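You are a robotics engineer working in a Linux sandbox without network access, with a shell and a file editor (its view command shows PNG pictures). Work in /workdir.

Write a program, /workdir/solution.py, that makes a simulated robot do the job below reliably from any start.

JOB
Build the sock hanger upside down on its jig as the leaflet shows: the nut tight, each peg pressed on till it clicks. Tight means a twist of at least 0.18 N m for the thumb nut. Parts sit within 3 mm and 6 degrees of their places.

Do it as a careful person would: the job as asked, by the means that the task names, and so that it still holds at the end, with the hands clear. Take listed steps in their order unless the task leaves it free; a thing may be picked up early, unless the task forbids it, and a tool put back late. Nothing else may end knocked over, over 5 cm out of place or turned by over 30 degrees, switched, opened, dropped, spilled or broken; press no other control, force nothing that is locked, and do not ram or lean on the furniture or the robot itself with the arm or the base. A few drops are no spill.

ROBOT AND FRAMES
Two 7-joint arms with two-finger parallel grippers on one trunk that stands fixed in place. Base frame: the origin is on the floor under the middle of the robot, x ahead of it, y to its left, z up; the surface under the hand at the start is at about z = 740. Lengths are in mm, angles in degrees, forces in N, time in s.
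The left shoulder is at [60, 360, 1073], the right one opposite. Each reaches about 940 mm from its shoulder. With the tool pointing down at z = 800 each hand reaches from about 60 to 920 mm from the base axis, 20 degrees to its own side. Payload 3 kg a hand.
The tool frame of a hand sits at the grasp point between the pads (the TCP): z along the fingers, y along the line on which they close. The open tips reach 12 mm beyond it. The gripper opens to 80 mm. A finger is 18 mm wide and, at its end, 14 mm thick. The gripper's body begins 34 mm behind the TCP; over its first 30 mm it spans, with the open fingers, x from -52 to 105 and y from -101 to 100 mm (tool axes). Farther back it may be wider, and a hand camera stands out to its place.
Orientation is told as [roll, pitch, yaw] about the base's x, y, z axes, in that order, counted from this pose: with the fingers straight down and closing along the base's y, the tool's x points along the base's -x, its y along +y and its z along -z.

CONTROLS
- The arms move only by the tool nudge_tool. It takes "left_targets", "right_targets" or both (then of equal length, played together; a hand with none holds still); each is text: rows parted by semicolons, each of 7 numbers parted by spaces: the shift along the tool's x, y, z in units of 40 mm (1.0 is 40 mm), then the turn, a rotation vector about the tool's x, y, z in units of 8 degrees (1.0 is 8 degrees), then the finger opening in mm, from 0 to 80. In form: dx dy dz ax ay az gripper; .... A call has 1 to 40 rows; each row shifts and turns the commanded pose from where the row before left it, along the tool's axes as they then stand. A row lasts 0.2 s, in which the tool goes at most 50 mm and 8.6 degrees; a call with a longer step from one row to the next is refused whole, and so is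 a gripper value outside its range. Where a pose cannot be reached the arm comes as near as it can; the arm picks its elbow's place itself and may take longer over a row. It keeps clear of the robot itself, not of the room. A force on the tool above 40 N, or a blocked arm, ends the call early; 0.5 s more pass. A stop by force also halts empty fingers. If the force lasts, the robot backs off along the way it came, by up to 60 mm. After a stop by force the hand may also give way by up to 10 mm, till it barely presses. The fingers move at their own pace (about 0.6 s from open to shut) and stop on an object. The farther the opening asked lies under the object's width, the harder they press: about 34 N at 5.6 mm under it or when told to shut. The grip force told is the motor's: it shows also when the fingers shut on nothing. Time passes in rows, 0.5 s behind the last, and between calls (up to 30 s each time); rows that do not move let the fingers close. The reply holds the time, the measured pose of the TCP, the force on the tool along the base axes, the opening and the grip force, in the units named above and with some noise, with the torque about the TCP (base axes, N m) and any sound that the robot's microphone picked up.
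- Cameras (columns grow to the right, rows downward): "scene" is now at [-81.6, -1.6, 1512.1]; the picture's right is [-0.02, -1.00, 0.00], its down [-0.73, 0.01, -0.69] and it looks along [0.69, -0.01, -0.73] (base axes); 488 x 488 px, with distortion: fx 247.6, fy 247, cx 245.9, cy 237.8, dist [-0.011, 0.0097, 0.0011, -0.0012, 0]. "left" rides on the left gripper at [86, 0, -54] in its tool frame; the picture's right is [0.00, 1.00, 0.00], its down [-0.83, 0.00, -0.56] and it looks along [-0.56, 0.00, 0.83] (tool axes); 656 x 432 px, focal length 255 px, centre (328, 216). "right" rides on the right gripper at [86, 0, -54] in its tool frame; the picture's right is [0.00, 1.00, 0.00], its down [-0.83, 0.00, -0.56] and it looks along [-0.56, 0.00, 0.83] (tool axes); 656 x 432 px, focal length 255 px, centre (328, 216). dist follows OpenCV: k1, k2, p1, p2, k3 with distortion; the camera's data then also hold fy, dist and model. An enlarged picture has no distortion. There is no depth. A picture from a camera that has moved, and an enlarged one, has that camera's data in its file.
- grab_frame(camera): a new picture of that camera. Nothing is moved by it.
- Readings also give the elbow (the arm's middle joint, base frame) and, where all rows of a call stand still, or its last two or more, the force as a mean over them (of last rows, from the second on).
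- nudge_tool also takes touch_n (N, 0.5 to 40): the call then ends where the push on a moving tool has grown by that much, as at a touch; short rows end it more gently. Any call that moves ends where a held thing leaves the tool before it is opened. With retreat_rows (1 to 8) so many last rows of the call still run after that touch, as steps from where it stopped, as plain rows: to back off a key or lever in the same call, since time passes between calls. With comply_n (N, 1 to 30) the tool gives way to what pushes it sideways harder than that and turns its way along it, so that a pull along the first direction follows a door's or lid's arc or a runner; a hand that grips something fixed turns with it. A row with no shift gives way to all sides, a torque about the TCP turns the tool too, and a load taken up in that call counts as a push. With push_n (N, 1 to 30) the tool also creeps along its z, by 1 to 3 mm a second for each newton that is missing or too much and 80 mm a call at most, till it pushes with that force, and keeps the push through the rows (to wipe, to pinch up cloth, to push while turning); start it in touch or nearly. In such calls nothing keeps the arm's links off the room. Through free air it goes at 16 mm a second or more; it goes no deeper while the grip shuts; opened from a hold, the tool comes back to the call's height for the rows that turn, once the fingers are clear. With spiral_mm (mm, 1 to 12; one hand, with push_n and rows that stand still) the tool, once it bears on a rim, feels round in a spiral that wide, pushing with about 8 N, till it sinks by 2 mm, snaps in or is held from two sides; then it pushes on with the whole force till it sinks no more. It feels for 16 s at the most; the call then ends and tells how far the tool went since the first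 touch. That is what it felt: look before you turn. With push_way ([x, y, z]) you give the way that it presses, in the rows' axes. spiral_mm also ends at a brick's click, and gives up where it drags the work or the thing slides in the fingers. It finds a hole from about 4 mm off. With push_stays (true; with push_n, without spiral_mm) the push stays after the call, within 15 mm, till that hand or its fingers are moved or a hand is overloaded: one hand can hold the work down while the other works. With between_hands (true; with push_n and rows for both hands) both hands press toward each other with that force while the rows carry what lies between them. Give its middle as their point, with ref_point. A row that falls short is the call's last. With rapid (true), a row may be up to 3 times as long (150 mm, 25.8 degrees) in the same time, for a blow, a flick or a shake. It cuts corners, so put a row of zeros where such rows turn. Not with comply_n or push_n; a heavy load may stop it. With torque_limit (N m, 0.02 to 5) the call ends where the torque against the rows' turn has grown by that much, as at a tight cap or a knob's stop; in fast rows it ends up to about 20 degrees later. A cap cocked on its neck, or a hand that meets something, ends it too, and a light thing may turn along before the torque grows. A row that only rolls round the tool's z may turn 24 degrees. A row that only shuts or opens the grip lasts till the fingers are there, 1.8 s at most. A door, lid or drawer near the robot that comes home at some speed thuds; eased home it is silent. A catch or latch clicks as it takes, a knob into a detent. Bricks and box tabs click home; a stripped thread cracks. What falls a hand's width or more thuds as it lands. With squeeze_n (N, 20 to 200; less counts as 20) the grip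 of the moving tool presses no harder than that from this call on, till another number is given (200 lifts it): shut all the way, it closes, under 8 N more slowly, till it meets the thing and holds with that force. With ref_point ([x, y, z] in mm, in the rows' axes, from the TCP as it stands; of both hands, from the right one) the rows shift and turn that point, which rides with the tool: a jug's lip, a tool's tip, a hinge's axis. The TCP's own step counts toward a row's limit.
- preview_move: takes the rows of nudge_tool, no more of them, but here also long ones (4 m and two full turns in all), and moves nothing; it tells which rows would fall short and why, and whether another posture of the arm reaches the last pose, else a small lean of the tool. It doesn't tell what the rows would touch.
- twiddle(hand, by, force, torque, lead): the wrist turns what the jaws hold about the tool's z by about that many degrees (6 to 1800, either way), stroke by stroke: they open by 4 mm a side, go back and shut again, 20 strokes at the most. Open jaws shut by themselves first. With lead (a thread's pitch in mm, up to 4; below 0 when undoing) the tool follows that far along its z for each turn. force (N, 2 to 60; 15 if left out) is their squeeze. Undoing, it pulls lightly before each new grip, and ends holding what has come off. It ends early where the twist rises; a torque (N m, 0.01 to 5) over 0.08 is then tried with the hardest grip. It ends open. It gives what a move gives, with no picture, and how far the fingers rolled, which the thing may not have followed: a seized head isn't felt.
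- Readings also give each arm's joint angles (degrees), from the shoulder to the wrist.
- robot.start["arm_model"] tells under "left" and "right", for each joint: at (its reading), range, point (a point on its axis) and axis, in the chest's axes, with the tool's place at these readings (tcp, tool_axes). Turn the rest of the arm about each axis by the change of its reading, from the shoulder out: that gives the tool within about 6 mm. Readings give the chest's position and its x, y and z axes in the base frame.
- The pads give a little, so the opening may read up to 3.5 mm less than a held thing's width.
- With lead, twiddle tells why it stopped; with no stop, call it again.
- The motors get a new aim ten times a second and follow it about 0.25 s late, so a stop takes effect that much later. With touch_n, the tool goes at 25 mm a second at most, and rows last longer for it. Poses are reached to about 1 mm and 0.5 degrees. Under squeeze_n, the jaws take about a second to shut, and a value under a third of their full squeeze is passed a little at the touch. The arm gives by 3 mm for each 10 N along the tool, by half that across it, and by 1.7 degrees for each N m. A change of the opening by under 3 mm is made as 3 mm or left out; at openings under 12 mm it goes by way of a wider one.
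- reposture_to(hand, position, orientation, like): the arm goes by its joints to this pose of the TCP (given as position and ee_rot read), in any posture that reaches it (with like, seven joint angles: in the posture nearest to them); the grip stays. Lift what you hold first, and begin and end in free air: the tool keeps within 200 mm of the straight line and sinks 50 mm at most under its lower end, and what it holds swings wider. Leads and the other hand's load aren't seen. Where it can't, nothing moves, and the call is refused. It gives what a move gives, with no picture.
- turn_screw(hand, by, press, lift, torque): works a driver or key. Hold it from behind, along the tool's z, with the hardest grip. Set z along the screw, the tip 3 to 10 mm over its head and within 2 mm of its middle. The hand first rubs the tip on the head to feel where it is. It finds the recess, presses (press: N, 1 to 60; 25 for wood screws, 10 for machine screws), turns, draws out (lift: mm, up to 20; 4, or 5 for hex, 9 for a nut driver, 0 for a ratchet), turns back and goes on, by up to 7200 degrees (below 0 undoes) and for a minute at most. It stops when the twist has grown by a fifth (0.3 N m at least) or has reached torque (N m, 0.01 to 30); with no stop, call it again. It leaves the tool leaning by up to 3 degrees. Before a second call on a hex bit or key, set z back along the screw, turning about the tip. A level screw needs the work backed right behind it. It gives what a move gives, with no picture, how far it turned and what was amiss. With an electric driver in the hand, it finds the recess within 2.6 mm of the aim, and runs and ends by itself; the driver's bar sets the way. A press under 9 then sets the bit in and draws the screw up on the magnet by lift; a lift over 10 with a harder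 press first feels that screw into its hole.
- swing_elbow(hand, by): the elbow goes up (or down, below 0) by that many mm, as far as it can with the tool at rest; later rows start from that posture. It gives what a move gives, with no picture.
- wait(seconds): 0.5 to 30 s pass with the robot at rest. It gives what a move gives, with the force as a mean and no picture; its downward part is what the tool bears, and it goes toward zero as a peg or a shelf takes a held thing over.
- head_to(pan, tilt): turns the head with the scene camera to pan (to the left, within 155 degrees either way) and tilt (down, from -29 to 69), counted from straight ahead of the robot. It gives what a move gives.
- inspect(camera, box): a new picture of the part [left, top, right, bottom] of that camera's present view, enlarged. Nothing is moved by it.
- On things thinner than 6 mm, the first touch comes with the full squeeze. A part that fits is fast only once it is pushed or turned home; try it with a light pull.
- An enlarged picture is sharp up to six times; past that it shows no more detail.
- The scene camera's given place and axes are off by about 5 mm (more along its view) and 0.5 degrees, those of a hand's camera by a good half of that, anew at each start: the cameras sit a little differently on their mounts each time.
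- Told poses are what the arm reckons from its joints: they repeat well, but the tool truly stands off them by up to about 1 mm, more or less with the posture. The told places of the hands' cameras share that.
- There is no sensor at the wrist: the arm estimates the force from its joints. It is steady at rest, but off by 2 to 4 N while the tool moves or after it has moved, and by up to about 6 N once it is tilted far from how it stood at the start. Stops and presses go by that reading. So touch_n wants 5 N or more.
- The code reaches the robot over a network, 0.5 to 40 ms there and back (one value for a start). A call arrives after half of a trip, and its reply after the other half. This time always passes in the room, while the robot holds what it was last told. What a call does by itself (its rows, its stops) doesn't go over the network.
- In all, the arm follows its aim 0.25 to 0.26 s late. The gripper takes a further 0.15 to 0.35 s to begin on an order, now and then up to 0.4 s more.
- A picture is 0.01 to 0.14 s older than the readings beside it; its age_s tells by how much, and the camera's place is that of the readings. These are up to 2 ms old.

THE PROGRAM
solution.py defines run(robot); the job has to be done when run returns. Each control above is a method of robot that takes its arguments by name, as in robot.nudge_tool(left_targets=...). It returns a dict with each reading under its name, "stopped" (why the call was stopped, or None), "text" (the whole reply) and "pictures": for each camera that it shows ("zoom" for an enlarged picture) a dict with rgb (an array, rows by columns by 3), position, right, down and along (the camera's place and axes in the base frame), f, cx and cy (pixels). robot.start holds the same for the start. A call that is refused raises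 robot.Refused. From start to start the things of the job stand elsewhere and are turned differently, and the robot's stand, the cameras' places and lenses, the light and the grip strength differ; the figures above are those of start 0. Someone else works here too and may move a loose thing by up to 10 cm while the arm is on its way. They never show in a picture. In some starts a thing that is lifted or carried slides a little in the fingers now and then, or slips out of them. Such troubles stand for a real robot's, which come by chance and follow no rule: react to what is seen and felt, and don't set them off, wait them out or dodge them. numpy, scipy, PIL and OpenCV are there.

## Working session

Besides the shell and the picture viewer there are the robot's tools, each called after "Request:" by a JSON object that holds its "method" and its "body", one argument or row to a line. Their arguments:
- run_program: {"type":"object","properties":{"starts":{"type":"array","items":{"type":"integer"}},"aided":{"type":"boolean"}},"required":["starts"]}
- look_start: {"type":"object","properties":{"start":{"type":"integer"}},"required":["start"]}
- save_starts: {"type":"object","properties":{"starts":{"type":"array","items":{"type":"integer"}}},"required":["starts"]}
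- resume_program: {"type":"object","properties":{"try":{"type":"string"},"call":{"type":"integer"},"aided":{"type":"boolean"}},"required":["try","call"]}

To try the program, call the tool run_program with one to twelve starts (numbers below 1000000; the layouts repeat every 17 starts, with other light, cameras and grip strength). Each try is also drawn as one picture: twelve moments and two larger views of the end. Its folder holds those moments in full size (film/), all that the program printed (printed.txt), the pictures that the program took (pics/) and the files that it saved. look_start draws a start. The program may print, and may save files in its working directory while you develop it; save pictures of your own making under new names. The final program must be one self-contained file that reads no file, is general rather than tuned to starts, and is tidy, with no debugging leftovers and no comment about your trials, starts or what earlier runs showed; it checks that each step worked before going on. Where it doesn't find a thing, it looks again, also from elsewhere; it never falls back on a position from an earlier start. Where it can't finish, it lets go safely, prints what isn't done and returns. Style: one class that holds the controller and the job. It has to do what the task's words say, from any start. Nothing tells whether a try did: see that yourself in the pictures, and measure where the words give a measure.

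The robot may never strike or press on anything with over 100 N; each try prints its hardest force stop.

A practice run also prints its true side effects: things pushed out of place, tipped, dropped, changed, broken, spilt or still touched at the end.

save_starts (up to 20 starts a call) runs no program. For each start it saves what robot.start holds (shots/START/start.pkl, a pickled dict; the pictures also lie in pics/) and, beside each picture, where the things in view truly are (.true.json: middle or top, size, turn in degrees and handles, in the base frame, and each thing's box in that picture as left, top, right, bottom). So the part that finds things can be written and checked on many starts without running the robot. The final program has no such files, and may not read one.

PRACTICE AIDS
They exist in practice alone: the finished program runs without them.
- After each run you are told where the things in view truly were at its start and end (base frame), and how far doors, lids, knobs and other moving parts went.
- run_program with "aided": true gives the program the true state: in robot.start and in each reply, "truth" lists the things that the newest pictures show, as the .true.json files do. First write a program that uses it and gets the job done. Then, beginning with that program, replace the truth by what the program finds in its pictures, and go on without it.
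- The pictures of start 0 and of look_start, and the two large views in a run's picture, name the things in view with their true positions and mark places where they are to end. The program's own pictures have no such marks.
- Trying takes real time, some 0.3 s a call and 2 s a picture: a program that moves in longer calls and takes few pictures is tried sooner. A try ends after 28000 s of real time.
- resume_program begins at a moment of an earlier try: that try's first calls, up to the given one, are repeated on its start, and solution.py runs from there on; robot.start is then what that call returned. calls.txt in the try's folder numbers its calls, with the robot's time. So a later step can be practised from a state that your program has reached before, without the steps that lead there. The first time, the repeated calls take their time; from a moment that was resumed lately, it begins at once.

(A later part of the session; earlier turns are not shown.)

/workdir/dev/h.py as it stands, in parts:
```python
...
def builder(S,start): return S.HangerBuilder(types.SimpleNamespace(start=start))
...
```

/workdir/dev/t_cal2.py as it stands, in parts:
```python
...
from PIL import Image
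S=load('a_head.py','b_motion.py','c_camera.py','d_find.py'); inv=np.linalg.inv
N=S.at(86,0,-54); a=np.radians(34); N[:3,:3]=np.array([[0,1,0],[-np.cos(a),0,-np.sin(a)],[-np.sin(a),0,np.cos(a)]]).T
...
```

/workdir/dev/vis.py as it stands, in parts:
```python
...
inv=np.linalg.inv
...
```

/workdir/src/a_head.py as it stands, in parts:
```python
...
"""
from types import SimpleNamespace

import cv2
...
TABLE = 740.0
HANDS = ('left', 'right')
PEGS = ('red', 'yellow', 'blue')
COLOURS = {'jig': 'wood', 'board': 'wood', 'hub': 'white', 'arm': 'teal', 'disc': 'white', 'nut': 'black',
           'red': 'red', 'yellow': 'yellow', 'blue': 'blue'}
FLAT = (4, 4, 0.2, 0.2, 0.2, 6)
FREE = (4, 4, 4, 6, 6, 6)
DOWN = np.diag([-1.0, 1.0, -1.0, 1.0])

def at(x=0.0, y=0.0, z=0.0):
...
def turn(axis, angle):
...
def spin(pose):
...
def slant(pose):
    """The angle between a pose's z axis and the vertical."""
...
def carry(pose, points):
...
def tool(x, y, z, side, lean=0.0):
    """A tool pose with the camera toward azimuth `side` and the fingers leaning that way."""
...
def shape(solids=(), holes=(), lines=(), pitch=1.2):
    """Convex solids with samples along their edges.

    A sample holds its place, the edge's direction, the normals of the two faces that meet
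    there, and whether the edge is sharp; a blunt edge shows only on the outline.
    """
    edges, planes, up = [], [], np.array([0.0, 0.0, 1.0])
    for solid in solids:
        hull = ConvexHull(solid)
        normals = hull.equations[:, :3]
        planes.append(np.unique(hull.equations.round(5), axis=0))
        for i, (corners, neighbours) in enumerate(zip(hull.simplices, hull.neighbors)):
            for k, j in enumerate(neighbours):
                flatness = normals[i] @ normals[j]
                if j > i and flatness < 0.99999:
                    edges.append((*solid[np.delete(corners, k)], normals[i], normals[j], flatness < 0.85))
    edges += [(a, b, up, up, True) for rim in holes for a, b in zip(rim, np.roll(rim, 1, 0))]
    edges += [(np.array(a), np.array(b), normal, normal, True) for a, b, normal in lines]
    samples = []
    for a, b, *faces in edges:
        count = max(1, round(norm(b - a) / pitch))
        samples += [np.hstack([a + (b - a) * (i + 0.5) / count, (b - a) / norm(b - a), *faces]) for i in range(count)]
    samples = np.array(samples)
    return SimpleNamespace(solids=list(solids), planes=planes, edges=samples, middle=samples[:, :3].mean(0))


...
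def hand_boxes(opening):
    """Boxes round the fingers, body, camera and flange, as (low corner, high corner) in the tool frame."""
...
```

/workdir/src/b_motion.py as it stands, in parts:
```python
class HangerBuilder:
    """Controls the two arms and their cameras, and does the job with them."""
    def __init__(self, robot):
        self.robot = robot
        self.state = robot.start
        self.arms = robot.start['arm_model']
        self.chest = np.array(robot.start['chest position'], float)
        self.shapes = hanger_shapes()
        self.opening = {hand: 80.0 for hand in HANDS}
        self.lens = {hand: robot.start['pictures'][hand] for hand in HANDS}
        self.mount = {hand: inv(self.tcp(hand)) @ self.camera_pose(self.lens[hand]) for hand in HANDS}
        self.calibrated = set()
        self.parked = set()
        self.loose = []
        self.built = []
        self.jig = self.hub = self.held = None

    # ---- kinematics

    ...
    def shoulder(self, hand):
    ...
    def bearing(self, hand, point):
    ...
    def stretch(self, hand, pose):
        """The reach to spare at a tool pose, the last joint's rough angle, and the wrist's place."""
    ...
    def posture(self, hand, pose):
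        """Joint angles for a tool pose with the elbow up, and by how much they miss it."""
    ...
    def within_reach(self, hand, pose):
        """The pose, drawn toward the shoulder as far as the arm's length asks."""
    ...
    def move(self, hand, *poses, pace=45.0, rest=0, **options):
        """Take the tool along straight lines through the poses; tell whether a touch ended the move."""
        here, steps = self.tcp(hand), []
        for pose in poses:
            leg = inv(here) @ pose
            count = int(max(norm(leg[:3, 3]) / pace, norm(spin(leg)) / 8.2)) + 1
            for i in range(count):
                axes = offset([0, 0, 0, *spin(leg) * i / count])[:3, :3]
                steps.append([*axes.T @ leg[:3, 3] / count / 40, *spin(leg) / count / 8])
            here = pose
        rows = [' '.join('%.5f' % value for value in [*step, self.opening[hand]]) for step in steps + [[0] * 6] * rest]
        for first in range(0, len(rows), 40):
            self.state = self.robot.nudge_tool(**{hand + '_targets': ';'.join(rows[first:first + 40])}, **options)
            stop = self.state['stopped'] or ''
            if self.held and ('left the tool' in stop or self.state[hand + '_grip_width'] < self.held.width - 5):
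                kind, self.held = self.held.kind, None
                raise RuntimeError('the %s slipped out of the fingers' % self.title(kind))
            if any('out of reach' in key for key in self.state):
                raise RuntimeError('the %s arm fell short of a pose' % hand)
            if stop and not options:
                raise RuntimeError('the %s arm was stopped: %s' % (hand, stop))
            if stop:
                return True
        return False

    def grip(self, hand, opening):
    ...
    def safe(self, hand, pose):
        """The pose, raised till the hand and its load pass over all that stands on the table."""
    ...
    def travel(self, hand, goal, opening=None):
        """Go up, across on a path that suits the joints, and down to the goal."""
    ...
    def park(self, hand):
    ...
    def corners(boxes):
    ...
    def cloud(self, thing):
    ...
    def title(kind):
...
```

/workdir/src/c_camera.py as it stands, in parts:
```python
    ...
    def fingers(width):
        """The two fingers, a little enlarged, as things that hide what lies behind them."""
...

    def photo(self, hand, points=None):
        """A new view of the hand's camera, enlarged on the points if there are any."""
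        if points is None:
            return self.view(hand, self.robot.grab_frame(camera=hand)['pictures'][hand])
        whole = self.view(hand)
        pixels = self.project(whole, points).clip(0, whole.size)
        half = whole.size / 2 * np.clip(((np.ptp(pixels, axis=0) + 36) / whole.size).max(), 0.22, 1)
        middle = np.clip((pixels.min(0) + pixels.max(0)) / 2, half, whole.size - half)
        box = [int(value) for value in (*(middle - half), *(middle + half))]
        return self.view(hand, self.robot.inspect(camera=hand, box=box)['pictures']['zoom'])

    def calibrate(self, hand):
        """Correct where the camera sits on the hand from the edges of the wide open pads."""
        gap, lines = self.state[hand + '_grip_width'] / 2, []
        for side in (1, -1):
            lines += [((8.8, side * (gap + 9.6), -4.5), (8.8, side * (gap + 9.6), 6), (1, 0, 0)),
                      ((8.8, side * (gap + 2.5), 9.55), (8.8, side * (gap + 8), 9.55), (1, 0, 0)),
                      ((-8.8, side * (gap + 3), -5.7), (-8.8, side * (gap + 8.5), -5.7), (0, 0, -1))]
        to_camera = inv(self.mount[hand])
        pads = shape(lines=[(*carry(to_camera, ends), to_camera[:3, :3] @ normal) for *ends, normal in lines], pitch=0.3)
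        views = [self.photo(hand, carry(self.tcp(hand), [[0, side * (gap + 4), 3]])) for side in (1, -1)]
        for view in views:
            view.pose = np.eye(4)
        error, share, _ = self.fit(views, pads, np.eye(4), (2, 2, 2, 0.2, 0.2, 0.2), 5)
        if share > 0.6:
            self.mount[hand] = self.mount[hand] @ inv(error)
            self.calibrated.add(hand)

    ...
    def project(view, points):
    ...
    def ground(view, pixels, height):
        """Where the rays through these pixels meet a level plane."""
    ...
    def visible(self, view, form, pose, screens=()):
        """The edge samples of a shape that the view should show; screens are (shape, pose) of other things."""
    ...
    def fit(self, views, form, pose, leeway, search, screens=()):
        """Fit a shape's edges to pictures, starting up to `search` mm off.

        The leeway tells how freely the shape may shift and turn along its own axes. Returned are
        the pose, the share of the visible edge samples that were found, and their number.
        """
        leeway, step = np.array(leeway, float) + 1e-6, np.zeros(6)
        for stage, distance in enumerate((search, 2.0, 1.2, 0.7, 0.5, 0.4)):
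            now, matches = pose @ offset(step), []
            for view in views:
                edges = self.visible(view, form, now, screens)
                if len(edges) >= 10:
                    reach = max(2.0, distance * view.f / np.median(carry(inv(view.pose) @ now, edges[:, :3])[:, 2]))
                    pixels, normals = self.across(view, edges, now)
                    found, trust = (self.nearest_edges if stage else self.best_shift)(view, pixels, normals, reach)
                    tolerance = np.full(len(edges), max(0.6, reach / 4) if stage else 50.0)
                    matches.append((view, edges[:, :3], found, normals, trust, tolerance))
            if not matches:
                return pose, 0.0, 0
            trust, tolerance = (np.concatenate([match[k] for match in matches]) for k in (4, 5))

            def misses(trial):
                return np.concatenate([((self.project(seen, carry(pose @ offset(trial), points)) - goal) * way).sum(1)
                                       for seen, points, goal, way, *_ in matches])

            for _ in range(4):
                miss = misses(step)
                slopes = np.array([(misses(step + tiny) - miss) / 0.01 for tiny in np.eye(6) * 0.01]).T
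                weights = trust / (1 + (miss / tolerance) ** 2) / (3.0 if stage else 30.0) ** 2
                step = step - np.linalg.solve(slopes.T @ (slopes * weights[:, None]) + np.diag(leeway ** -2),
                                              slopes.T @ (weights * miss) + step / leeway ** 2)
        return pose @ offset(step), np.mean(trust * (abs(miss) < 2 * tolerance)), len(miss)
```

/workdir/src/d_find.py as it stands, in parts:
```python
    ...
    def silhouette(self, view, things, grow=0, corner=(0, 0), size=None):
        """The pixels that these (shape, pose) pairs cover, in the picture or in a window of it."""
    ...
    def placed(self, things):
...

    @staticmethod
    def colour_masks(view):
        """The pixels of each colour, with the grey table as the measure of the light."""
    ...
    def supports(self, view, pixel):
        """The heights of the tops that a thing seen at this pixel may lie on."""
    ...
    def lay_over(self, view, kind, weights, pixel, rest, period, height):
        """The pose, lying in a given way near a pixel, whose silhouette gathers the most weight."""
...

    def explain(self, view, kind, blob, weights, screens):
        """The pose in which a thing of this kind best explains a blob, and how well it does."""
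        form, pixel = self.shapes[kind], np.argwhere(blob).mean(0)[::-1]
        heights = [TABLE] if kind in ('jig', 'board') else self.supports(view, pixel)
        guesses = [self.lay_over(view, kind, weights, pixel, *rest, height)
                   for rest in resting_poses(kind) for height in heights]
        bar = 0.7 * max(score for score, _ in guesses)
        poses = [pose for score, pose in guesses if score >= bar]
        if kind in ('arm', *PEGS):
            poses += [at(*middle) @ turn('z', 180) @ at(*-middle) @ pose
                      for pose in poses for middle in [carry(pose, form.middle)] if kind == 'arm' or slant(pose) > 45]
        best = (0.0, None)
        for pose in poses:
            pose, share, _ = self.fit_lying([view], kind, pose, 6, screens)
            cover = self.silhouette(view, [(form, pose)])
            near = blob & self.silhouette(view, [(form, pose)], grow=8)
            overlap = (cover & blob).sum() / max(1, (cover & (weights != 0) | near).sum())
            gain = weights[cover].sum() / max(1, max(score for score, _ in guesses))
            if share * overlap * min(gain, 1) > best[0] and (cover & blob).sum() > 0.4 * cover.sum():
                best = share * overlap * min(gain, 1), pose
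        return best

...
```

View /tmp/m.png

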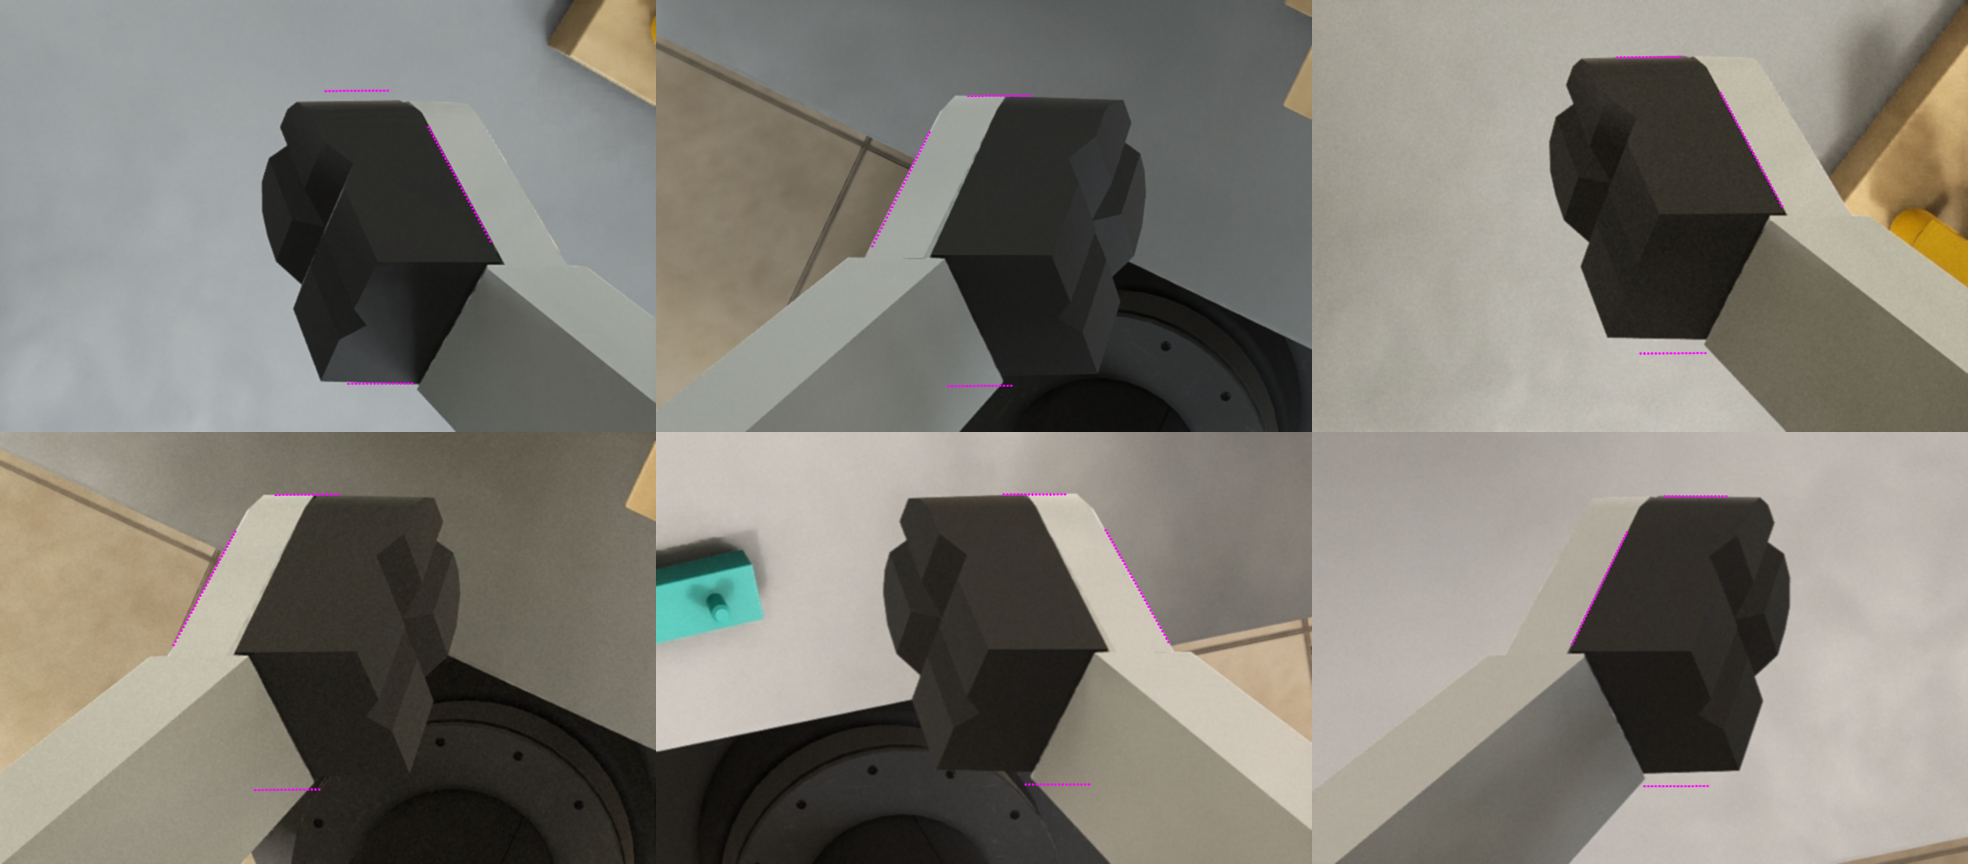

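```bash
cd /workdir/src; python3 - <<'EOF'
s=open('a_head.py').read()
s=s.replace('''    samples = np.array(samples)
    return SimpleNamespace(solids=list(solids), planes=planes, edges=samples, middle=samples[:, :3].mean(0))''','''    samples = np.array(samples)
    box = np.array([samples[:, :3].min(0), samples[:, :3].max(0)])
    return SimpleNamespace(solids=list(solids), planes=planes, edges=samples, box=box, middle=box.mean(0))''')
s=s.replace('''FLAT = (4, 4, 0.2, 0.2, 0.2, 6)
FREE = (4, 4, 4, 6, 6, 6)
''','''FREE = (4, 4, 4, 6, 6, 6)  # leeway of a fit: three shifts and three turns
ENTRY = {'arm': 9.0, 'disc': 35.5, 'nut': 15.5, 'red': 9.0, 'yellow': 7.5, 'blue': 7.5}  # from first touch to seat
THREAD, PITCH, TORQUE = 8.0, 1.25, 0.28
''')
s=s.replace("from types import SimpleNamespace\n","from itertools import product\nfrom types import SimpleNamespace\n")
open('a_head.py','w').write(s)

s=open('c_camera.py').read()
a=s.index("        for view in views:\n            view.pose = np.eye(4)"); b=s.index("    @staticmethod\n    def project")
s=s[:a]+'''        error = np.eye(4)
        for search, brighter in ((7, 40), (1, 255)):
            dimmed = [SimpleNamespace(**{**vars(view), 'pose': np.eye(4), 'image': np.minimum(
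                view.image, np.percentile(view.image, 6, axis=(0, 1)).astype(np.float32) + brighter)}) for view in views]
            error, share = self.fit(dimmed, pads, error, (2, 2, 2, 0.2, 0.2, 0.2), search)
        if share > 0.85:
            self.mount[hand] = self.mount[hand] @ inv(error)
        return share > 0.85

'''+s[b:]
s=s.replace('''Returned are
        the pose, the share of the visible edge samples that were found, and their number.''','''Returned are
        the pose and the share of the visible edge samples that were found.''')
s=s.replace("return pose, 0.0, 0","return pose, 0.0").replace("np.mean(trust * (abs(miss) < 2 * tolerance)), len(miss)","np.mean(trust * (abs(miss) < 2 * tolerance))")
s=s.replace("def photo(self, hand, points=None):","def photo(self, hand, points=None, least=0.22):").replace(".max(), 0.22, 1)",".max(), least, 1)")
open('c_camera.py','w').write(s)

s=open('b_motion.py').read()
s=s.replace("        self.calibrated = set()\n","")
s=s.replace("        self.jig = self.hub = self.held = None\n","        self.jig = self.hub = self.held = None\n        self.sounds = []\n")
s=s.replace('''            stop = self.state['stopped'] or \'\'\n''','''            self.sounds.append(str(self.state.get('heard', '')))\n            stop = self.state['stopped'] or \'\'\n''')
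open('b_motion.py','w').write(s)

s=open('d_find.py').read()
a=s.index("    def explain(")
s=s[:a]+'''    def explain(self, wide, close, kind, blob, weights, screens):
        """How well a thing of this kind explains a blob, and in which pose."""
        form, pixel = self.shapes[kind], np.argwhere(blob).mean(0)[::-1]
        heights = [TABLE] if COLOURS[kind] == 'wood' else self.supports(wide, pixel)
        guesses = [self.lay_over(wide, kind, weights, pixel, *rest, height)
                   for rest in resting_poses(kind) for height in heights]
        most, best = max(score for score, _ in guesses), (0.0, None)
        for guess in [pose for score, pose in guesses if score >= 0.6 * most]:
            middle = carry(guess, form.middle)
            standing_peg = kind in PEGS and slant(guess) < 45
            for yaw in range(0, 180, 20) if standing_peg else (0, 180) if kind in ('arm', *PEGS) else (0,):
                pose = at(*middle) @ turn('z', yaw) @ at(*-middle) @ guess
                pose, share = self.fit_lying(close, kind, pose, 5, screens)
                cover = self.silhouette(wide, [(form, pose)])
                near = blob & self.silhouette(wide, [(form, pose)], grow=12)
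                overlap = (cover & blob).sum() / max(1, (cover & (weights != 0) | near).sum())
                quality = share * np.sqrt(overlap) * (1 if slant(pose) < 45 else 0.93)
                if quality > best[0] and (cover & blob).sum() > 0.4 * cover.sum():
                    best = quality, pose
        return best

    def fit_lying(self, view, kind, pose, search, screens):
        """Fit a thing that stays on its level top, whichever of its sides it lies on."""
        upward = abs(pose[2, :3]) > 0.8
        leeway = np.r_[np.where(upward, 0.4, 4), np.where(upward, 10, 0.3)]
        return self.fit([view], self.shapes[kind], pose, leeway, search, screens)

    def close_up(self, hand, wide, blob, close_ups):
        """An enlarged view of a blob; one that was taken already is used again."""
        rim = cv2.dilate(np.uint8(blob), np.ones((11, 11), np.uint8))
        points = self.ground(wide, np.argwhere(rim)[:, ::-1], TABLE)
        for view in close_ups:
            pixels = self.project(view, points)
            if (pixels > 0).all() and (pixels < view.size).all():
                return view
        close_ups.append(self.photo(hand, points, least=0.3))
        return close_ups[-1]

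    @staticmethod
    def below(view, point, slope):
        return norm((point - view.pose[:3, 3])[:2]) < slope * (view.pose[2, 3] - TABLE)

    def detect(self, hand, wide, kind, masks, close_ups):
        """The things of a kind that the view shows from above, apart from those known already."""
        colour, form = COLOURS[kind], self.shapes[kind]
        screens = wide.fingers + self.placed(self.built)
        hidden = self.silhouette(wide, screens, grow=3)
        known = self.placed(thing for thing in self.built + self.loose if thing.kind == kind)
        own = masks[colour] & ~self.silhouette(wide, known, grow=4)
        if colour in ('white', 'black', 'wood'):
            own &= ~hidden
        hidden |= np.any([masks[other] for other in ('teal', *PEGS)], axis=0)
        weights = np.float32(np.where(own, 1, np.where(hidden, 0, -1)))
        weights[[0, -1]] = weights[:, [0, -1]] = 0
        own = cv2.morphologyEx(np.uint8(own), cv2.MORPH_OPEN, np.ones((3, 3), np.uint8))
        count, labels = cv2.connectedComponents(cv2.dilate(own, np.ones((13 if colour == 'wood' else 3,) * 2, np.uint8)))
        found = []
        for label in range(1, count):
            blob = (labels == label) & (own > 0)
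            while blob.any() and not (blob[[1, -2]].any() or blob[:, [1, -2]].any()):
                spot = self.ground(wide, np.argwhere(blob).mean(0)[::-1], TABLE)
                size = blob.sum() / max(1, self.silhouette(wide, [(form, at(*spot))]).sum())
                reach = min(norm((spot - self.shoulder(side))[:2]) for side in HANDS)
                if not (self.below(wide, spot, 0.75) and reach < 960 and 0.35 < size < (8 if kind in PEGS else 3)):
                    break
                close = wide if colour == 'wood' else self.close_up(hand, wide, blob, close_ups)
                quality, pose = self.explain(wide, close, kind, blob, weights, screens)
                if quality < 0.4:
                    break
                found.append(SimpleNamespace(kind=kind, pose=pose, quality=quality))
                cover = self.silhouette(wide, [(form, pose)], grow=4)
                blob, weights[cover] = blob & ~cover, 0
        return sorted(found, key=lambda thing: -thing.quality)

    def look_from_above(self, x, y):
        """Bring a hand's camera over a point, with the hand that is at work if it reaches there."""
        poses = {hand: at(x, y, TABLE + 215) @ turn('z', self.bearing(hand, (x, y))) @ tool(-47, 0, 0, 0, 30)
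                 for hand in HANDS}
        hand = max(HANDS, key=lambda side: self.stretch(side, poses[side])[0] + 90 * (side not in self.parked))
        self.travel(hand, self.within_reach(hand, poses[hand]), 80)
        return hand, self.photo(hand)

    def survey(self, x, y):
        """Look down at a point and note anew the loose things that lie round it."""
        hand, wide = self.look_from_above(x, y)
        masks, close_ups = self.colour_masks(wide), []
        covered = self.silhouette(wide, wide.fingers, grow=12)
        for thing in list(self.loose):
            middle = carry(thing.pose, self.shapes[thing.kind].middle)
            column, row = np.int32(self.project(wide, middle).clip(0, wide.size - 1))
            if self.below(wide, middle, 0.6) and not covered[row, column]:
                self.forget(thing)
        for kind in ('board', 'arm', 'disc', 'nut', *PEGS):
            wanted = self.count(kind) - sum(thing.kind == kind for thing in self.built)
            found = self.detect(hand, wide, kind, masks, close_ups) if wanted else []
            older = [thing for thing in self.loose if thing.kind == kind]
            for thing in (found + older)[wanted:]:
                self.forget(thing)
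            self.loose += found[:wanted]

    def forget(self, thing):
        self.loose = [other for other in self.loose if other is not thing]

    @staticmethod
    def count(kind):
        return 4 if kind in ('arm', 'yellow', 'blue') else 1

    def stations(self):
        """Points that the cameras look down on to cover the table within the arms' reach."""
        return [(x, y * side) for x, y in ((740, 220), (640, 60), (860, 120), (640, 400), (860, 400), (700, 580))
                for side in (1, -1)]

    def search(self, kind):
        """Look over the table till every loose thing of a kind is known."""
        for x, y in sorted(self.stations(), key=lambda point: (point[1] > 0) == (kind in PEGS)):
            if sum(thing.kind == kind for thing in self.loose + self.built) >= self.count(kind):
                break
            self.survey(x, y)
            boards = [thing for thing in self.loose if thing.kind == 'board']
            if kind in PEGS and boards and 50 < norm(boards[0].pose[:2, 3] - (x, y)) < 250:
                self.survey(*boards[0].pose[:2, 3])
        if not any(thing.kind == kind for thing in self.loose):
            raise RuntimeError('no %s was found' % self.title(kind))

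    def find_jig(self):
        """Find the jig and the hub on it; the hub's frame has its y axis along the jig's slot."""
        for x, y in [(720, -10)] + self.stations():
            hand, wide = self.look_from_above(x, y)
            for jig in self.detect(hand, wide, 'jig', self.colour_masks(wide), []):
                jig.pose = max((jig.pose @ turn('z', angle) for angle in (0, 90, 180, 270)), key=lambda pose: pose[0, 0])
                hub = SimpleNamespace(kind='hub', pose=jig.pose @ at(z=75.5), parent=None)
                close = self.photo(hand, self.cloud(hub))
                hub.pose, share = self.fit([close], self.shapes['hub'], hub.pose, (3, 3, 0.5, 0.2, 0.2, 2), 4, close.fingers)
                if share > 0.4:
                    jig.parent = None
                    self.jig, self.hub, self.built = jig, hub, [jig, hub]
                    return
        raise RuntimeError('the jig with its hub was not found')

'''
open('d_find.py','w').write(s)
EOF
cat > e_plan.py <<'EOF'
    # ---- choosing grasps

    @staticmethod
    def tip(lean):
        """How far the lowest corner of a leaning finger lies under the TCP."""
        return 12 * np.cos(np.radians(lean)) + 8.8 * np.sin(np.radians(abs(lean)))

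    @staticmethod
    def symmetry(kind):
        return [turn('z', angle) for angle in range(0, 360, 360 if kind == 'arm' else 180 if kind in PEGS else 15)]

    @staticmethod
    def gap(boxes, points):
        """The least distance between points and boxes, up to 25 mm."""
        points = points[((points > boxes[:, 0].min(0) - 25) & (points < boxes[:, 1].max(0) + 25)).all(1)]
        outside = np.maximum(boxes[:, None, 0] - points, points - boxes[:, None, 1]).clip(0)
        return np.sqrt((outside ** 2).sum(2).min(initial=625))

    def obstacles(self, *apart):
        """Points on all things but the given ones, drawn out downward so that they stand for a way from above."""
        points = np.vstack([self.cloud(thing) for thing in self.built + self.loose
                            if not any(thing is other for other in apart)])
        points = np.vstack([points - [0, 0, depth] for depth in (0, 12, 28, 48)])
        return points[np.unique(points[:, :3] // 2 @ [1e6, 1e3, 1], return_index=True)[1]]

    def effort(self, hand, pose, opening, obstacles):
        """A cost that grows as a tool pose nears the arm's limits or the things round it; endless past them."""
        spare, roll, wrist = self.stretch(hand, pose)
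        boxes = hand_boxes(opening)
        if spare < 1.5 or not -200 < roll < 113 or carry(pose, self.corners(boxes[:6]))[:, 2].min() < TABLE + 3:
            return np.inf
        room = min(self.gap(boxes, carry(inv(pose), obstacles)), norm(obstacles - wrist, axis=1).min() - 75)
        return np.inf if room < 1.8 else 14 / room + 8 / spare + max(0, roll - 95) / 12

    def grasps(self, thing):
        """Ways to hold a thing: a cost, the tool's pose in the thing's frame, and the width."""
        kind, leans = thing.kind, (0, 10, 20, 27, 33, 38, 42, 46)
        if slant(thing.pose) > 45:
            ways = self.lying_grasps(thing)
        elif kind == 'arm':
            ways = [(abs(lean) / 20 + (x + 22) / 25, tool(x, 0, self.tip(lean) + 2, side, lean), 16)
                    for x, side, lean in product((-22, -12, 0, 16), (0, 180), (-12, *leans[:6]))]
        elif kind in PEGS:
            ways = [(lean / 15 + (z - 52) / 8, tool(0, 0, z, 0, lean), 11.4)
                    for z, lean in product((52, 57), (0, 8, 15, 19, 26, 33, 40, 43))]
        else:
            floor, width = (3.8, 20) if kind == 'disc' else (1.5, 29)
            ways = [(lean / 20, tool(0, 0, floor + self.tip(lean), 0, lean), width) for lean in leans]
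        own = self.shapes[kind].edges[:, :3]
        return [way for way in ways if self.gap(hand_boxes(0)[:6], carry(inv(way[1]), own)) > 2]

    def lying_grasps(self, thing):
        """Leaning grasps on a thing that has fallen over, from which a turn of the hand stands it up."""
        kind, pose = thing.kind, thing.pose
        side, floor = np.degrees(np.arctan2(pose[1, 2], pose[0, 2])), self.cloud(thing)[:, 2].min()
        on_edge = abs(pose[2, 0]) > 0.7
        places = [(6, 29)] if kind == 'nut' else [(z, 11.4 if on_edge else 20.6 - 0.208 * (z - 7)) for z in (24, 33, 42)]
        ways = []
        for (height, width), way, lean in product(places, (0, 180), (-25, -18, 35, 42, 48)):
            x, y, z = carry(pose, [0, 0, height])
            grasp = tool(x, y, max(z, floor + self.tip(lean) + 1.2), side + way, lean)
            ways.append((abs(lean) / 40, inv(pose) @ grasp, width))
        return ways

    def plan(self, things, goals, *apart):
        """The best way to bring one of the things into one of the goal poses, or None."""
        options, ends = [], {}
        for thing in things:
            obstacles, upright = self.obstacles(thing, *apart), slant(thing.pose) <= 45
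            turns = self.symmetry(thing.kind)
            for hand, (number, (cost, grasp, width)) in product(HANDS, enumerate(self.grasps(thing))):
                if (hand, number) not in ends or not upright:
                    ends[hand, number] = min(((self.effort(hand, goal @ twist @ grasp, width + 9, obstacles), goal @ twist)
                                              for goal in goals for twist in turns), key=lambda end: end[0])
                give, goal = ends[hand, number]
                for twist, (play, extra) in product(turns if upright else turns[:1], ((11, 0), (6, 1.5))):
                    if give < np.inf:
                        take = self.effort(hand, thing.pose @ twist @ grasp, width + play, obstacles)
                        options.append(SimpleNamespace(
                            cost=cost + extra + take + give + 0.5 * (hand in self.parked), hand=hand, thing=thing,
                            grasp=twist @ grasp, goal=goal @ inv(twist), width=width, opening=width + play))
        for option in sorted(options, key=lambda option: option.cost)[:40]:
            if option.cost < np.inf and all(self.posture(option.hand, pose @ option.grasp)[1] < 0.5
                                            for pose in (option.thing.pose, option.goal)):
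                return option
        return None

    def free_places(self, thing):
        """Upright poses for a thing on bare table beside the jig, the nearest first."""
        obstacles = self.obstacles(thing)[:, :2]
        room = 25 + norm(self.shapes[thing.kind].box[1, :2])
        spots = [carry(self.jig.pose, [x, y * side, 0])
                 for x, y, side in product((-130, -90, -30, 30), (90, 130, 190, 250, 310), (1, -1))]
        spots = [spot for spot in spots if norm(obstacles - spot[:2], axis=1).min() > room]
        spots.sort(key=lambda spot: norm(spot[:2] - thing.pose[:2, 3]) + 2 * (spot[0] - self.jig.pose[0, 3]))
        yaws = range(0, 360 // len(self.symmetry(thing.kind)), 45)
        return [at(*spot[:2], TABLE) @ turn('z', yaw) for spot in spots for yaw in yaws]

    def plan_detour(self, thing, seats):
        """A way to set a thing down, upright, where it can be taken to one of its seats."""
        for place in self.free_places(thing):
            first = self.plan([thing], [place])
            if first and self.plan([SimpleNamespace(kind=thing.kind, pose=first.goal)], seats, thing):
                return first
        return None

EOF
cat > f_job.py <<'EOF'
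    # ---- handling one part

    def measure(self, hand, form, pose, leeway, search, apart=()):
        """Fit a shape in a new close view, with the fingers, their load and the built parts in the way."""
        screens = self.placed(thing for thing in self.built if not any(thing is other for other in apart))
        if self.held and form is not self.shapes[self.held.kind]:
            screens.append((self.shapes[self.held.kind], self.tcp(hand) @ self.held.in_hand))
        whole = self.view(hand)
        seen = self.visible(whole, form, pose, whole.fingers + screens)
        if len(seen) < 10:
            return pose, 0.0
        view = self.photo(hand, carry(pose, seen[:, :3]))
        return self.fit([view], form, pose, leeway, search, view.fingers + screens)

    def pick(self, plan):
        """Look at the thing once more from close by, take it and lift it."""
        hand, thing = plan.hand, plan.thing
        self.travel(hand, self.within_reach(hand, at(z=45) @ thing.pose @ plan.grasp), plan.opening)
        view = self.photo(hand, self.cloud(thing), least=0.3)
        screens = view.fingers + self.placed(other for other in self.built + self.loose if other is not thing)
        pose, share = self.fit_lying(view, thing.kind, thing.pose, 5, screens)
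        if share < 0.45:
            raise RuntimeError('the %s is not where it was seen' % self.title(thing.kind))
        thing.pose = pose
        grasp = pose @ plan.grasp
        self.move(hand, at(z=16) @ grasp, pace=10)
        for force in (7, 9):
            if self.tcp(hand)[2, 3] - grasp[2, 3] > 1.5:
                self.move(hand, grasp, pace=4, touch_n=force)
        if self.tcp(hand)[2, 3] - grasp[2, 3] > 3:
            raise RuntimeError('the hand met something on its way to the %s' % self.title(thing.kind))
        width = self.grip(hand, 0)
        if not -4 < width - plan.width < 2.5:
            raise RuntimeError('the fingers did not get hold of the %s' % self.title(thing.kind))
        thing.in_hand, thing.width, thing.hand = inv(self.tcp(hand)) @ pose, width, hand
        thing.in_hand[1, 3] = inv(plan.grasp)[1, 3]
        self.forget(thing)
        self.held = thing
        self.move(hand, self.within_reach(hand, at(z=16) @ self.tcp(hand)), pace=5)

    def check_hold(self):
        """Measure how the held part sits in the fingers."""
        thing = self.held
        hand, form = thing.hand, self.shapes[thing.kind]
        tcp = self.tcp(hand)
        view = self.photo(hand, carry(tcp @ thing.in_hand, form.edges[:, :3]), least=0.3)
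        best = (0.0, None)
        for swing in (0, 8, -8, 18, -18, 30, -30):
            pose, share = self.fit([view], form, tcp @ turn('y', swing) @ thing.in_hand, (3, 3, 3, 4, 4, 4), 5, view.fingers)
            best = max(best, (share - 0.03 * bool(swing), pose), key=lambda option: option[0])
            if best[0] > 0.7:
                break
        if best[0] < 0.35:
            raise RuntimeError('the %s sits badly in the fingers' % self.title(thing.kind))
        thing.in_hand = inv(tcp) @ best[1]

    def group(self, base):
        """A built part with those that sit close on it, and their common shape in its frame."""
        members = [base] + [thing for thing in self.built if thing.parent is base and thing.kind != 'arm']
        edges, planes = [], []
        for thing in members:
            form, pose = self.shapes[thing.kind], inv(base.pose) @ thing.pose
            vectors = (form.edges[:, :12].reshape(-1, 4, 3) @ pose[:3, :3].T).reshape(-1, 12)
            edges.append(np.c_[vectors[:, :3] + pose[:3, 3], vectors[:, 3:], form.edges[:, 12]])
            planes += [faces @ inv(pose) for faces in form.planes]
        return members, SimpleNamespace(edges=np.vstack(edges), planes=planes)

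    def relocate(self, thing, pose):
        for child in self.built:
            if child.parent is thing:
                self.relocate(child, pose @ inv(thing.pose) @ child.pose)
        thing.pose = pose

    def locate(self, hand, base):
        """Measure anew a built part that another one is to go on."""
        members, form = self.group(base)
        pose, share = self.measure(hand, form, base.pose, (2, 2, 0.7, 0.2, 0.2, 1.5), 4, members)
        if share < 0.35:
            raise RuntimeError('the %s on the jig could not be measured' % base.kind)
        self.relocate(base, pose)

    def viewpoint(self, hand, goal, base, seat):
        """A tool pose near the goal from which the camera sees the seat past the fingers and their load."""
        members, form = self.group(base)
        near = norm(carry(inv(seat) @ base.pose, form.edges[:, :3]) - self.hole(self.held.kind), axis=1) < 32
        form.edges = form.edges[near][::3]
        screens = self.placed(thing for thing in self.built if not any(thing is other for other in members))
        load, obstacles = self.shapes[self.held.kind], self.obstacles()
        heading = turn('z', np.degrees(np.arctan2(goal[1, 0], goal[0, 0])))
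        best = (-np.inf, None)
        for back, aside, height in product((0, 25, 50, 90), (0, 35, -35), (22, 45, 75)):
            above = at(z=ENTRY[self.held.kind] + height) @ goal
            pose = self.within_reach(hand, at(*carry(heading, [-back, aside, 0])) @ above)
            halfway = at(*(pose - above)[:3, 3] / 2) @ above
            if (back or aside) and min(min(self.gap(hand_boxes(self.held.width), carry(inv(step), obstacles)),
                                           self.gap(load.box[None], carry(inv(step @ self.held.in_hand), obstacles)))
                                       for step in (pose, halfway)) < 9:
                continue
            view = self.view(hand, pose=pose)
            seen = self.visible(view, form, base.pose, view.fingers + screens + [(load, pose @ self.held.in_hand)])
            score = np.log(len(seen) + 1) - norm((pose - goal)[:3, 3]) / 150
            best = max(best, (score, pose), key=lambda option: option[0])
        return best[1]

    @staticmethod
    def hole(kind):
        return np.array([-50.0 if kind == 'arm' else 0.0, 0.0, 0.0])

    def lower(self, hand, goal, entry, forces=(6, 9, 12)):
        """Bring the tool straight down on a goal, feeling for contact; return how far it stays above."""
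        level = max(self.tcp(hand)[2, 3] - goal[2, 3], entry + 14)
        self.move(hand, self.within_reach(hand, at(z=level) @ goal), at(z=entry + 14) @ goal, pace=20)
        self.move(hand, at(z=entry + 3) @ goal, pace=3)
        for force in forces:
            self.move(hand, at(z=-1.5) @ goal, pace=2, touch_n=force)
            if self.tcp(hand)[2, 3] - goal[2, 3] < 1.5:
                break
        return self.tcp(hand)[2, 3] - goal[2, 3]

    def press(self, hand, goal):
        """Press a peg till it clicks; tell whether it did."""
        self.sounds = []
        for force in (26, 35):
            self.move(hand, at(z=-30) @ goal, pace=1.6, touch_n=force)
            if any('snap' in sound or 'click' in sound for sound in self.sounds):
                return True
        return False

    def release(self, hand, lift):
        """Let go of the held part and rise clear of it."""
        thing, self.held = self.held, None
        self.grip(hand, thing.width + 10)
        self.move(hand, at(z=10) @ self.tcp(hand), pace=5)
        self.move(hand, self.within_reach(hand, at(z=lift - 10) @ self.tcp(hand)), pace=20)
        return thing

    def set_down(self, place):
        """Stand the held part on the table."""
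        hand = self.held.hand
        self.travel(hand, self.within_reach(hand, at(z=30) @ place @ inv(self.held.in_hand)))
        self.check_hold()
        if self.lower(hand, place @ inv(self.held.in_hand), 0) > 4:
            raise RuntimeError('something lies where the %s was to be set down' % self.title(self.held.kind))
        thing = self.release(hand, 60)
        thing.pose = place
        self.loose.append(thing)

    def install(self, base, seat):
        """Put the held part on its seat, which is given in the frame of the part that carries it."""
        hand, kind = self.held.hand, self.held.kind
        view = self.viewpoint(hand, base.pose @ seat @ inv(self.held.in_hand), base, base.pose @ seat)
        self.travel(hand, view)
        for _ in range(3):
            self.check_hold()
            self.locate(hand, base)
            goal = base.pose @ seat @ inv(self.held.in_hand)
            if kind in ('disc', 'nut'):
                facing = np.degrees(np.arctan2(view[1, 1], view[0, 1]) - np.arctan2(goal[1, 1], goal[0, 1]))
                goal = base.pose @ seat @ turn('z', facing) @ inv(self.held.in_hand)
            if self.effort(hand, goal, self.held.width + 9, self.obstacles()) == np.inf:
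                raise RuntimeError('the %s cannot be brought to its seat as it is held' % self.title(kind))
            if kind in PEGS:
                home = self.lower(hand, goal, ENTRY[kind], (6,)) < ENTRY[kind] + 3 and self.press(hand, goal)
            else:
                home = self.lower(hand, goal, ENTRY[kind]) < 2.5
            if home:
                break
            above = at(z=view[2, 3] - self.tcp(hand)[2, 3]) @ self.tcp(hand)
            self.move(hand, at(z=12) @ self.tcp(hand), self.within_reach(hand, above), view, pace=10, rest=2)
        else:
            raise RuntimeError('the %s did not go home' % self.title(kind))
        thing = self.release(hand, view[2, 3] - goal[2, 3])
        self.move(hand, view, pace=20, rest=2)
        self.locate(hand, base)
        thing.pose, share = self.measure(hand, self.shapes[kind], base.pose @ seat, (2, 2, 2, 2, 2, 3), 4)
        error = inv(base.pose @ seat) @ thing.pose
        shift = norm(carry(error, self.shapes[kind].middle) - self.shapes[kind].middle)
        if share < 0.35 or shift > 2.6 or slant(error) > 4.5 or (kind not in ('disc', 'nut') and norm(spin(error)) > 5):
            self.loose.append(thing)
            raise RuntimeError('the %s does not sit right' % self.title(kind))
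        thing.pose, thing.parent = base.pose @ seat, base
        self.built.append(thing)

    def fit_part(self, kind, seats):
        """Bring a loose part of a kind onto one of the free seats, given as (carrier, pose on it)."""
        for _ in range(4):
            if not any(thing.kind == kind for thing in self.loose):
                self.search(kind)
            things = [thing for thing in self.loose if thing.kind == kind]
            for number, (base, seat) in enumerate(seats):
                plan = self.plan([thing for thing in things if slant(thing.pose) <= 45], [base.pose @ seat])
                if plan:
                    self.target = plan.thing
                    self.pick(plan)
                    self.install(base, inv(base.pose) @ plan.goal if False else seat @ inv(base.pose @ seat) @ plan.goal)
                    return seats.pop(number)
            for thing in things:
                plan = self.plan_detour(thing, [base.pose @ seat for base, seat in seats])
                if plan:
                    self.target = thing
                    self.pick(plan)
                    self.set_down(plan.goal)
                    break
            else:
                break
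        raise RuntimeError('no way was found to take the %s' % self.title(kind))

    def recover(self):
        """After a mishap: free the hand, and look again where things may have changed."""
        for hand in set(HANDS) - self.parked:
            x, y = self.tcp(hand)[:2, 3]
            if self.held:
                thing = self.held
                self.move(hand, self.safe(hand, self.tcp(hand)), pace=15)
                thing.pose = self.tcp(hand) @ thing.in_hand
                self.set_down(self.place_for_held())
            else:
                if self.opening[hand] == 0:
                    self.grip(hand, self.state[hand + '_grip_width'] + 10)
                self.survey(x, y)

    def place_for_held(self):
        thing, obstacles = self.held, self.obstacles()
        for place, twist in product(self.free_places(thing), self.symmetry(thing.kind)):
            if self.effort(thing.hand, place @ twist @ inv(thing.in_hand), thing.width + 10, obstacles) < 6:
                return place @ twist
        raise RuntimeError('there is no place to set the %s down' % self.title(thing.kind))

    def attempt(self, step, *arguments):
        """Do a step, putting things right and trying again when it goes wrong."""
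        for count in range(8):
            try:
                if count:
                    self.recover()
                return step(*arguments)
            except (RuntimeError, self.robot.Refused) as trouble:
                reason = str(trouble)
                print('Trouble:', reason)
        raise RuntimeError(reason)

    def fill(self, kind, seats):
        self.search(kind)
        while seats:
            self.attempt(self.fit_part, kind, seats)

    # ---- the job

    def tighten(self):
        """Run the nut down its thread till the twist shows it tight, then set the hub in the jig's middle."""
        nut = next(thing for thing in self.built if thing.kind == 'nut')
        hand = max(HANDS, key=lambda side: self.stretch(side, nut.pose @ tool(0, 0, 10, 180))[0])
        seat = self.hub.pose @ at(z=22)
        self.travel(hand, self.within_reach(hand, seat @ tool(0, 0, 70, 180)), 42)
        for _ in range(6):
            members, form = self.group(self.hub)
            nut.pose, share = self.measure(hand, self.shapes['nut'], nut.pose, (2, 2, 3, 0.5, 0.5, 1), 5, [nut])
            self.locate(hand, self.hub)
            height = (inv(self.hub.pose) @ nut.pose)[2, 3] - 22
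            if self.twist and height < 1:
                break
            grasp = self.hub.pose @ tool(0, 0, 22 + max(height, 0) * 0.6 + 11.5, 180)
            self.lower(hand, at(z=1.5) @ grasp, 10)
            self.twist = 0
            for _ in range(4):
                self.state = self.robot.twiddle(hand=hand, by=1200, force=15, torque=TORQUE, lead=PITCH)
                self.twist += 'torque asked' in (self.state['stopped'] or '')
                if self.twist == 2:
                    break
            self.opening[hand] = 44
            self.move(hand, self.jig.pose @ at(z=self.tcp(hand)[2, 3] - TABLE) @ tool(0, 0, 0, 180), pace=2, rest=1)
            self.grip(hand, 0)
            self.grip(hand, 42)
            self.move(hand, self.within_reach(hand, seat @ tool(0, 0, 70, 180)), pace=15, rest=2)
            nut.pose = seat
        else:
            raise RuntimeError('the nut did not come tight')

    def build(self):
        for hand in HANDS:
            self.park(hand) if hand not in self.parked else None
        for hand in HANDS:
            if not self.calibrate(hand):
                print('calibration failed', hand)
        self.find_jig()
        hub = self.hub
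        self.fill('arm', [(hub, turn('z', angle) @ at(69)) for angle in (0, 270, 90, 180)])
        self.fill('disc', [(hub, at(z=10))])
        self.fill('nut', [(hub, at(z=22 + THREAD))])
        self.twist = 0
        self.attempt(self.tighten)
        arms = sorted((thing for thing in self.built if thing.kind == 'arm'), key=lambda arm: -arm.pose[:2, 3] @ (2, 1))
        self.fill('red', [(hub, at(z=36.5) @ turn('z', 90))])
        self.fill('yellow', [(arm, at(5, 0, 10.5)) for arm in arms])
        self.fill('blue', [(arm, at(49, 0, 10.5)) for arm in arms])
        for hand in HANDS:
            self.park(hand) if hand not in self.parked else None


def run(robot):
    HangerBuilder(robot).build()
EOF
cat > t_dev.py <<'EOF'


class Recorder:
    def __init__(s, robot):
        s.r = robot; s.start = robot.start; s.Refused = robot.Refused; s.log = []; s.truth = None
    def __getattr__(s, name):
        def call(**kw):
            try: r = getattr(s.r, name)(**kw)
            except s.Refused as e:
                s.log.append((name, kw, str(e))); raise
            lite = dict(r); lite['pictures'] = {k: {a: b for a, b in p.items() if a != 'rgb'} for k, p in r.get('pictures', {}).items()}
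            s.log.append((name, kw, lite))
            return r
        return call


def instrument(b, rec, out):
    import time
    def note(*a): out.append('[%d] ' % len(rec.log) + ' '.join(str(x) for x in a))
    def fmt(M): return '%s%s' % (M[:3, 3].round(1).tolist(), spin(M).round(1).tolist())
    def wrap(name, after):
        f = getattr(b, name)
        def g(*a, **k):
            try: r = f(*a, **k)
            except RuntimeError as e:
                if name in ('move', 'pick', 'install', 'fit_part'): note('!!', name, e)
                raise
            after(r, *a, **k); return r
        setattr(b, name, g)
    def mv(r, hand, *poses, **k):
        S = b.state
        note('  move', hand[0], S['t'], S[hand + '_position'], (b.tcp(hand) - poses[-1])[:3, 3].round(1).tolist() if poses else '', k.get('touch_n', ''), 'STOP' if S['stopped'] else '', 'F', S[hand + '_force'], 'w', S[hand + '_grip_width'], S.get('heard', ''), 'q', np.round(S[hand + '_joint angles']).astype(int).tolist())
    wrap('move', mv)
    last = {}
    def ft(r, views, form, pose, *a, **k): last['fit'] = '%s %.2f' % (fmt(inv(pose) @ r[0]), r[1])
    wrap('fit', ft)
    wrap('measure', lambda r, *a, **k: note(' measure', last['fit']))
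    wrap('check_hold', lambda r: note(' hold', last['fit']))
    wrap('pick', lambda r, p: note(' picked', last['fit']))
    wrap('calibrate', lambda r, h: note('cal', h, last['fit']))
    wrap('locate', lambda r, h, base: note(' locate', base.kind, fmt(base.pose)))
    wrap('lower', lambda r, *a: note(' lower %.1f' % r))
    wrap('press', lambda r, h, g: note(' press', r, (b.tcp(h) - g)[:3, 3].round(1).tolist()))
    wrap('survey', lambda r, x, y: note('survey', round(x), round(y), ['%s %d %d %d y%d s%d q%.2f' % (t.kind, *t.pose[:3, 3], np.degrees(np.arctan2(t.pose[1, 0], t.pose[0, 0])), slant(t.pose), t.quality) for t in b.loose]))
    def pl(p, *a):
        if p: note('PLAN', p.thing.kind, p.hand, 'cost %.1f' % p.cost, p.thing.pose[:3, 3].round().tolist(), '->', p.goal[:3, 3].round().tolist(), 'grasp', p.grasp[:3, 3].round().tolist(), 'lean %.0f' % (180 - slant(p.grasp)), 'open', p.opening)
    wrap('plan', pl)
    return note


def run(robot):
    import pickle, traceback
    rec = Recorder(robot); out = []
    b = HangerBuilder(rec); instrument(b, rec, out)
    try: b.build()
    except Exception: print(traceback.format_exc()[-500:])
    finally:
        pickle.dump(dict(start=robot.start, log=rec.log), open('log.pkl', 'wb')); open('trace.txt', 'w').write('\n'.join(out) + '\n')
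EOF
cat > mk.sh <<'EOF'
#!/bin/sh
cd /workdir/src; cat a_head.py b_motion.py c_camera.py d_find.py e_plan.py f_job.py > /workdir/solution.py
[ "$1" = final ] || cat t_dev.py >> /workdir/solution.py
python3 -m py_compile /workdir/solution.py && wc -l /workdir/solution.py
EOF
chmod +x mk.sh; ./mk.sh; cd ../dev; cat > t_plan.py <<'EOF'
from h import *
import json
S=load('a_head.py','b_motion.py','c_camera.py','d_find.py','e_plan.py','f_job.py'); NS=types.SimpleNamespace; at,turn=S.at,S.turn
K={'hanger arm':'arm','clamp disc':'disc','thumb nut':'nut','red hanger peg':'red','yellow hanger peg':'yellow','blue hanger peg':'blue'}
def world(s):
    b=builder(S,pickle.load(open(f'/workdir/shots/{s}/start.pkl','rb'))); th={}
    for f in glob.glob(f'/workdir/shots/{s}/pics/*.true.json'):
        d=json.load(open(f)); d=d if isinstance(d,list) else d['things']
        for t in d: th[t['name'],tuple(t['centre'])]=t
    b.loose=[NS(kind=K[t['name']],pose=at(*t['centre'][:2],750.3 if 'peg' in t['name'] else 740)@turn('z',t['yaw'])) for t in th.values() if t['name'] in K]
    b.jig=NS(kind='jig',pose=at(775.2,-20.4,740),parent=None); b.hub=NS(kind='hub',pose=at(775.2,-20.4,815.5),parent=None); b.built=[b.jig,b.hub]
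    return b
if __name__=='__main__':
  for s in sys.argv[1:]:
    b=world(s); out=[]; t0=time.time()
    def pick(p):
        b.forget(p.thing); b.held=p.thing; out.append('%s%s%d/%.0f:%.0f'%(p.thing.kind[0],p.hand[0].upper(),round(180-S.slant(p.grasp)),p.grasp[0 if p.thing.kind=='arm' else 2,3],p.cost))
    def install(base,seat): t=b.held; b.held=None; t.pose=base.pose@seat; t.parent=base; b.built.append(t)
    def set_down(pl): t=b.held; b.held=None; t.pose=pl; b.loose.append(t); out.append('RELAY')
    b.pick=pick; b.install=install; b.set_down=set_down; b.park=lambda h:None; b.calibrate=lambda h:True; b.find_jig=lambda:None; b.search=lambda k:None
    b.tighten=lambda:setattr(b.built[-1],'pose',b.hub.pose@at(z=22)); b.attempt=lambda f,*a:f(*a)
    try: b.build()
    except RuntimeError as e: out.append(str(e))
    print(s,'%.0fs'%(time.time()-t0),*out,flush=True)
EOF
export OMP_NUM_THREADS=1; timeout 550 python3 t_plan.py 0 1 2
```

```text
1123 /workdir/solution.py
0 5s aL20/-22:8 aR38/-22:6 aL10/-22:4 aL10/-22:7 dL20/18:5 nL33/16:5 rR0/57:4 yR19/57:8 yR0/57:3 yR0/57:3 yR0/57:3 RELAY yL43/52:5 bR40/52:6 bR40/52:7 bR0/52:2 bR0/52:1
1 5s aL20/-22:8 aL0/-22:6 aL0/-22:2 aL38/-22:4 RELAY aR0/-22:2 dL20/18:5 nL33/16:4 rR0/57:4 yR19/57:8 yR0/57:3 yR0/57:3 yR0/57:4 RELAY yL19/52:4 bR40/52:6 bR33/52:6 bR0/52:2 bR0/52:1
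2 6s aL20/-22:8 aR12/16:8 aL0/-22:3 aL0/-22:2 dL10/17:5 nL46/16:6 rR0/57:4 yR19/57:8 yR0/57:3 yR0/57:3 yR0/57:4 RELAY yL26/52:5 bR40/52:6 bR33/52:6 bR0/52:2 bR19/52:3
```

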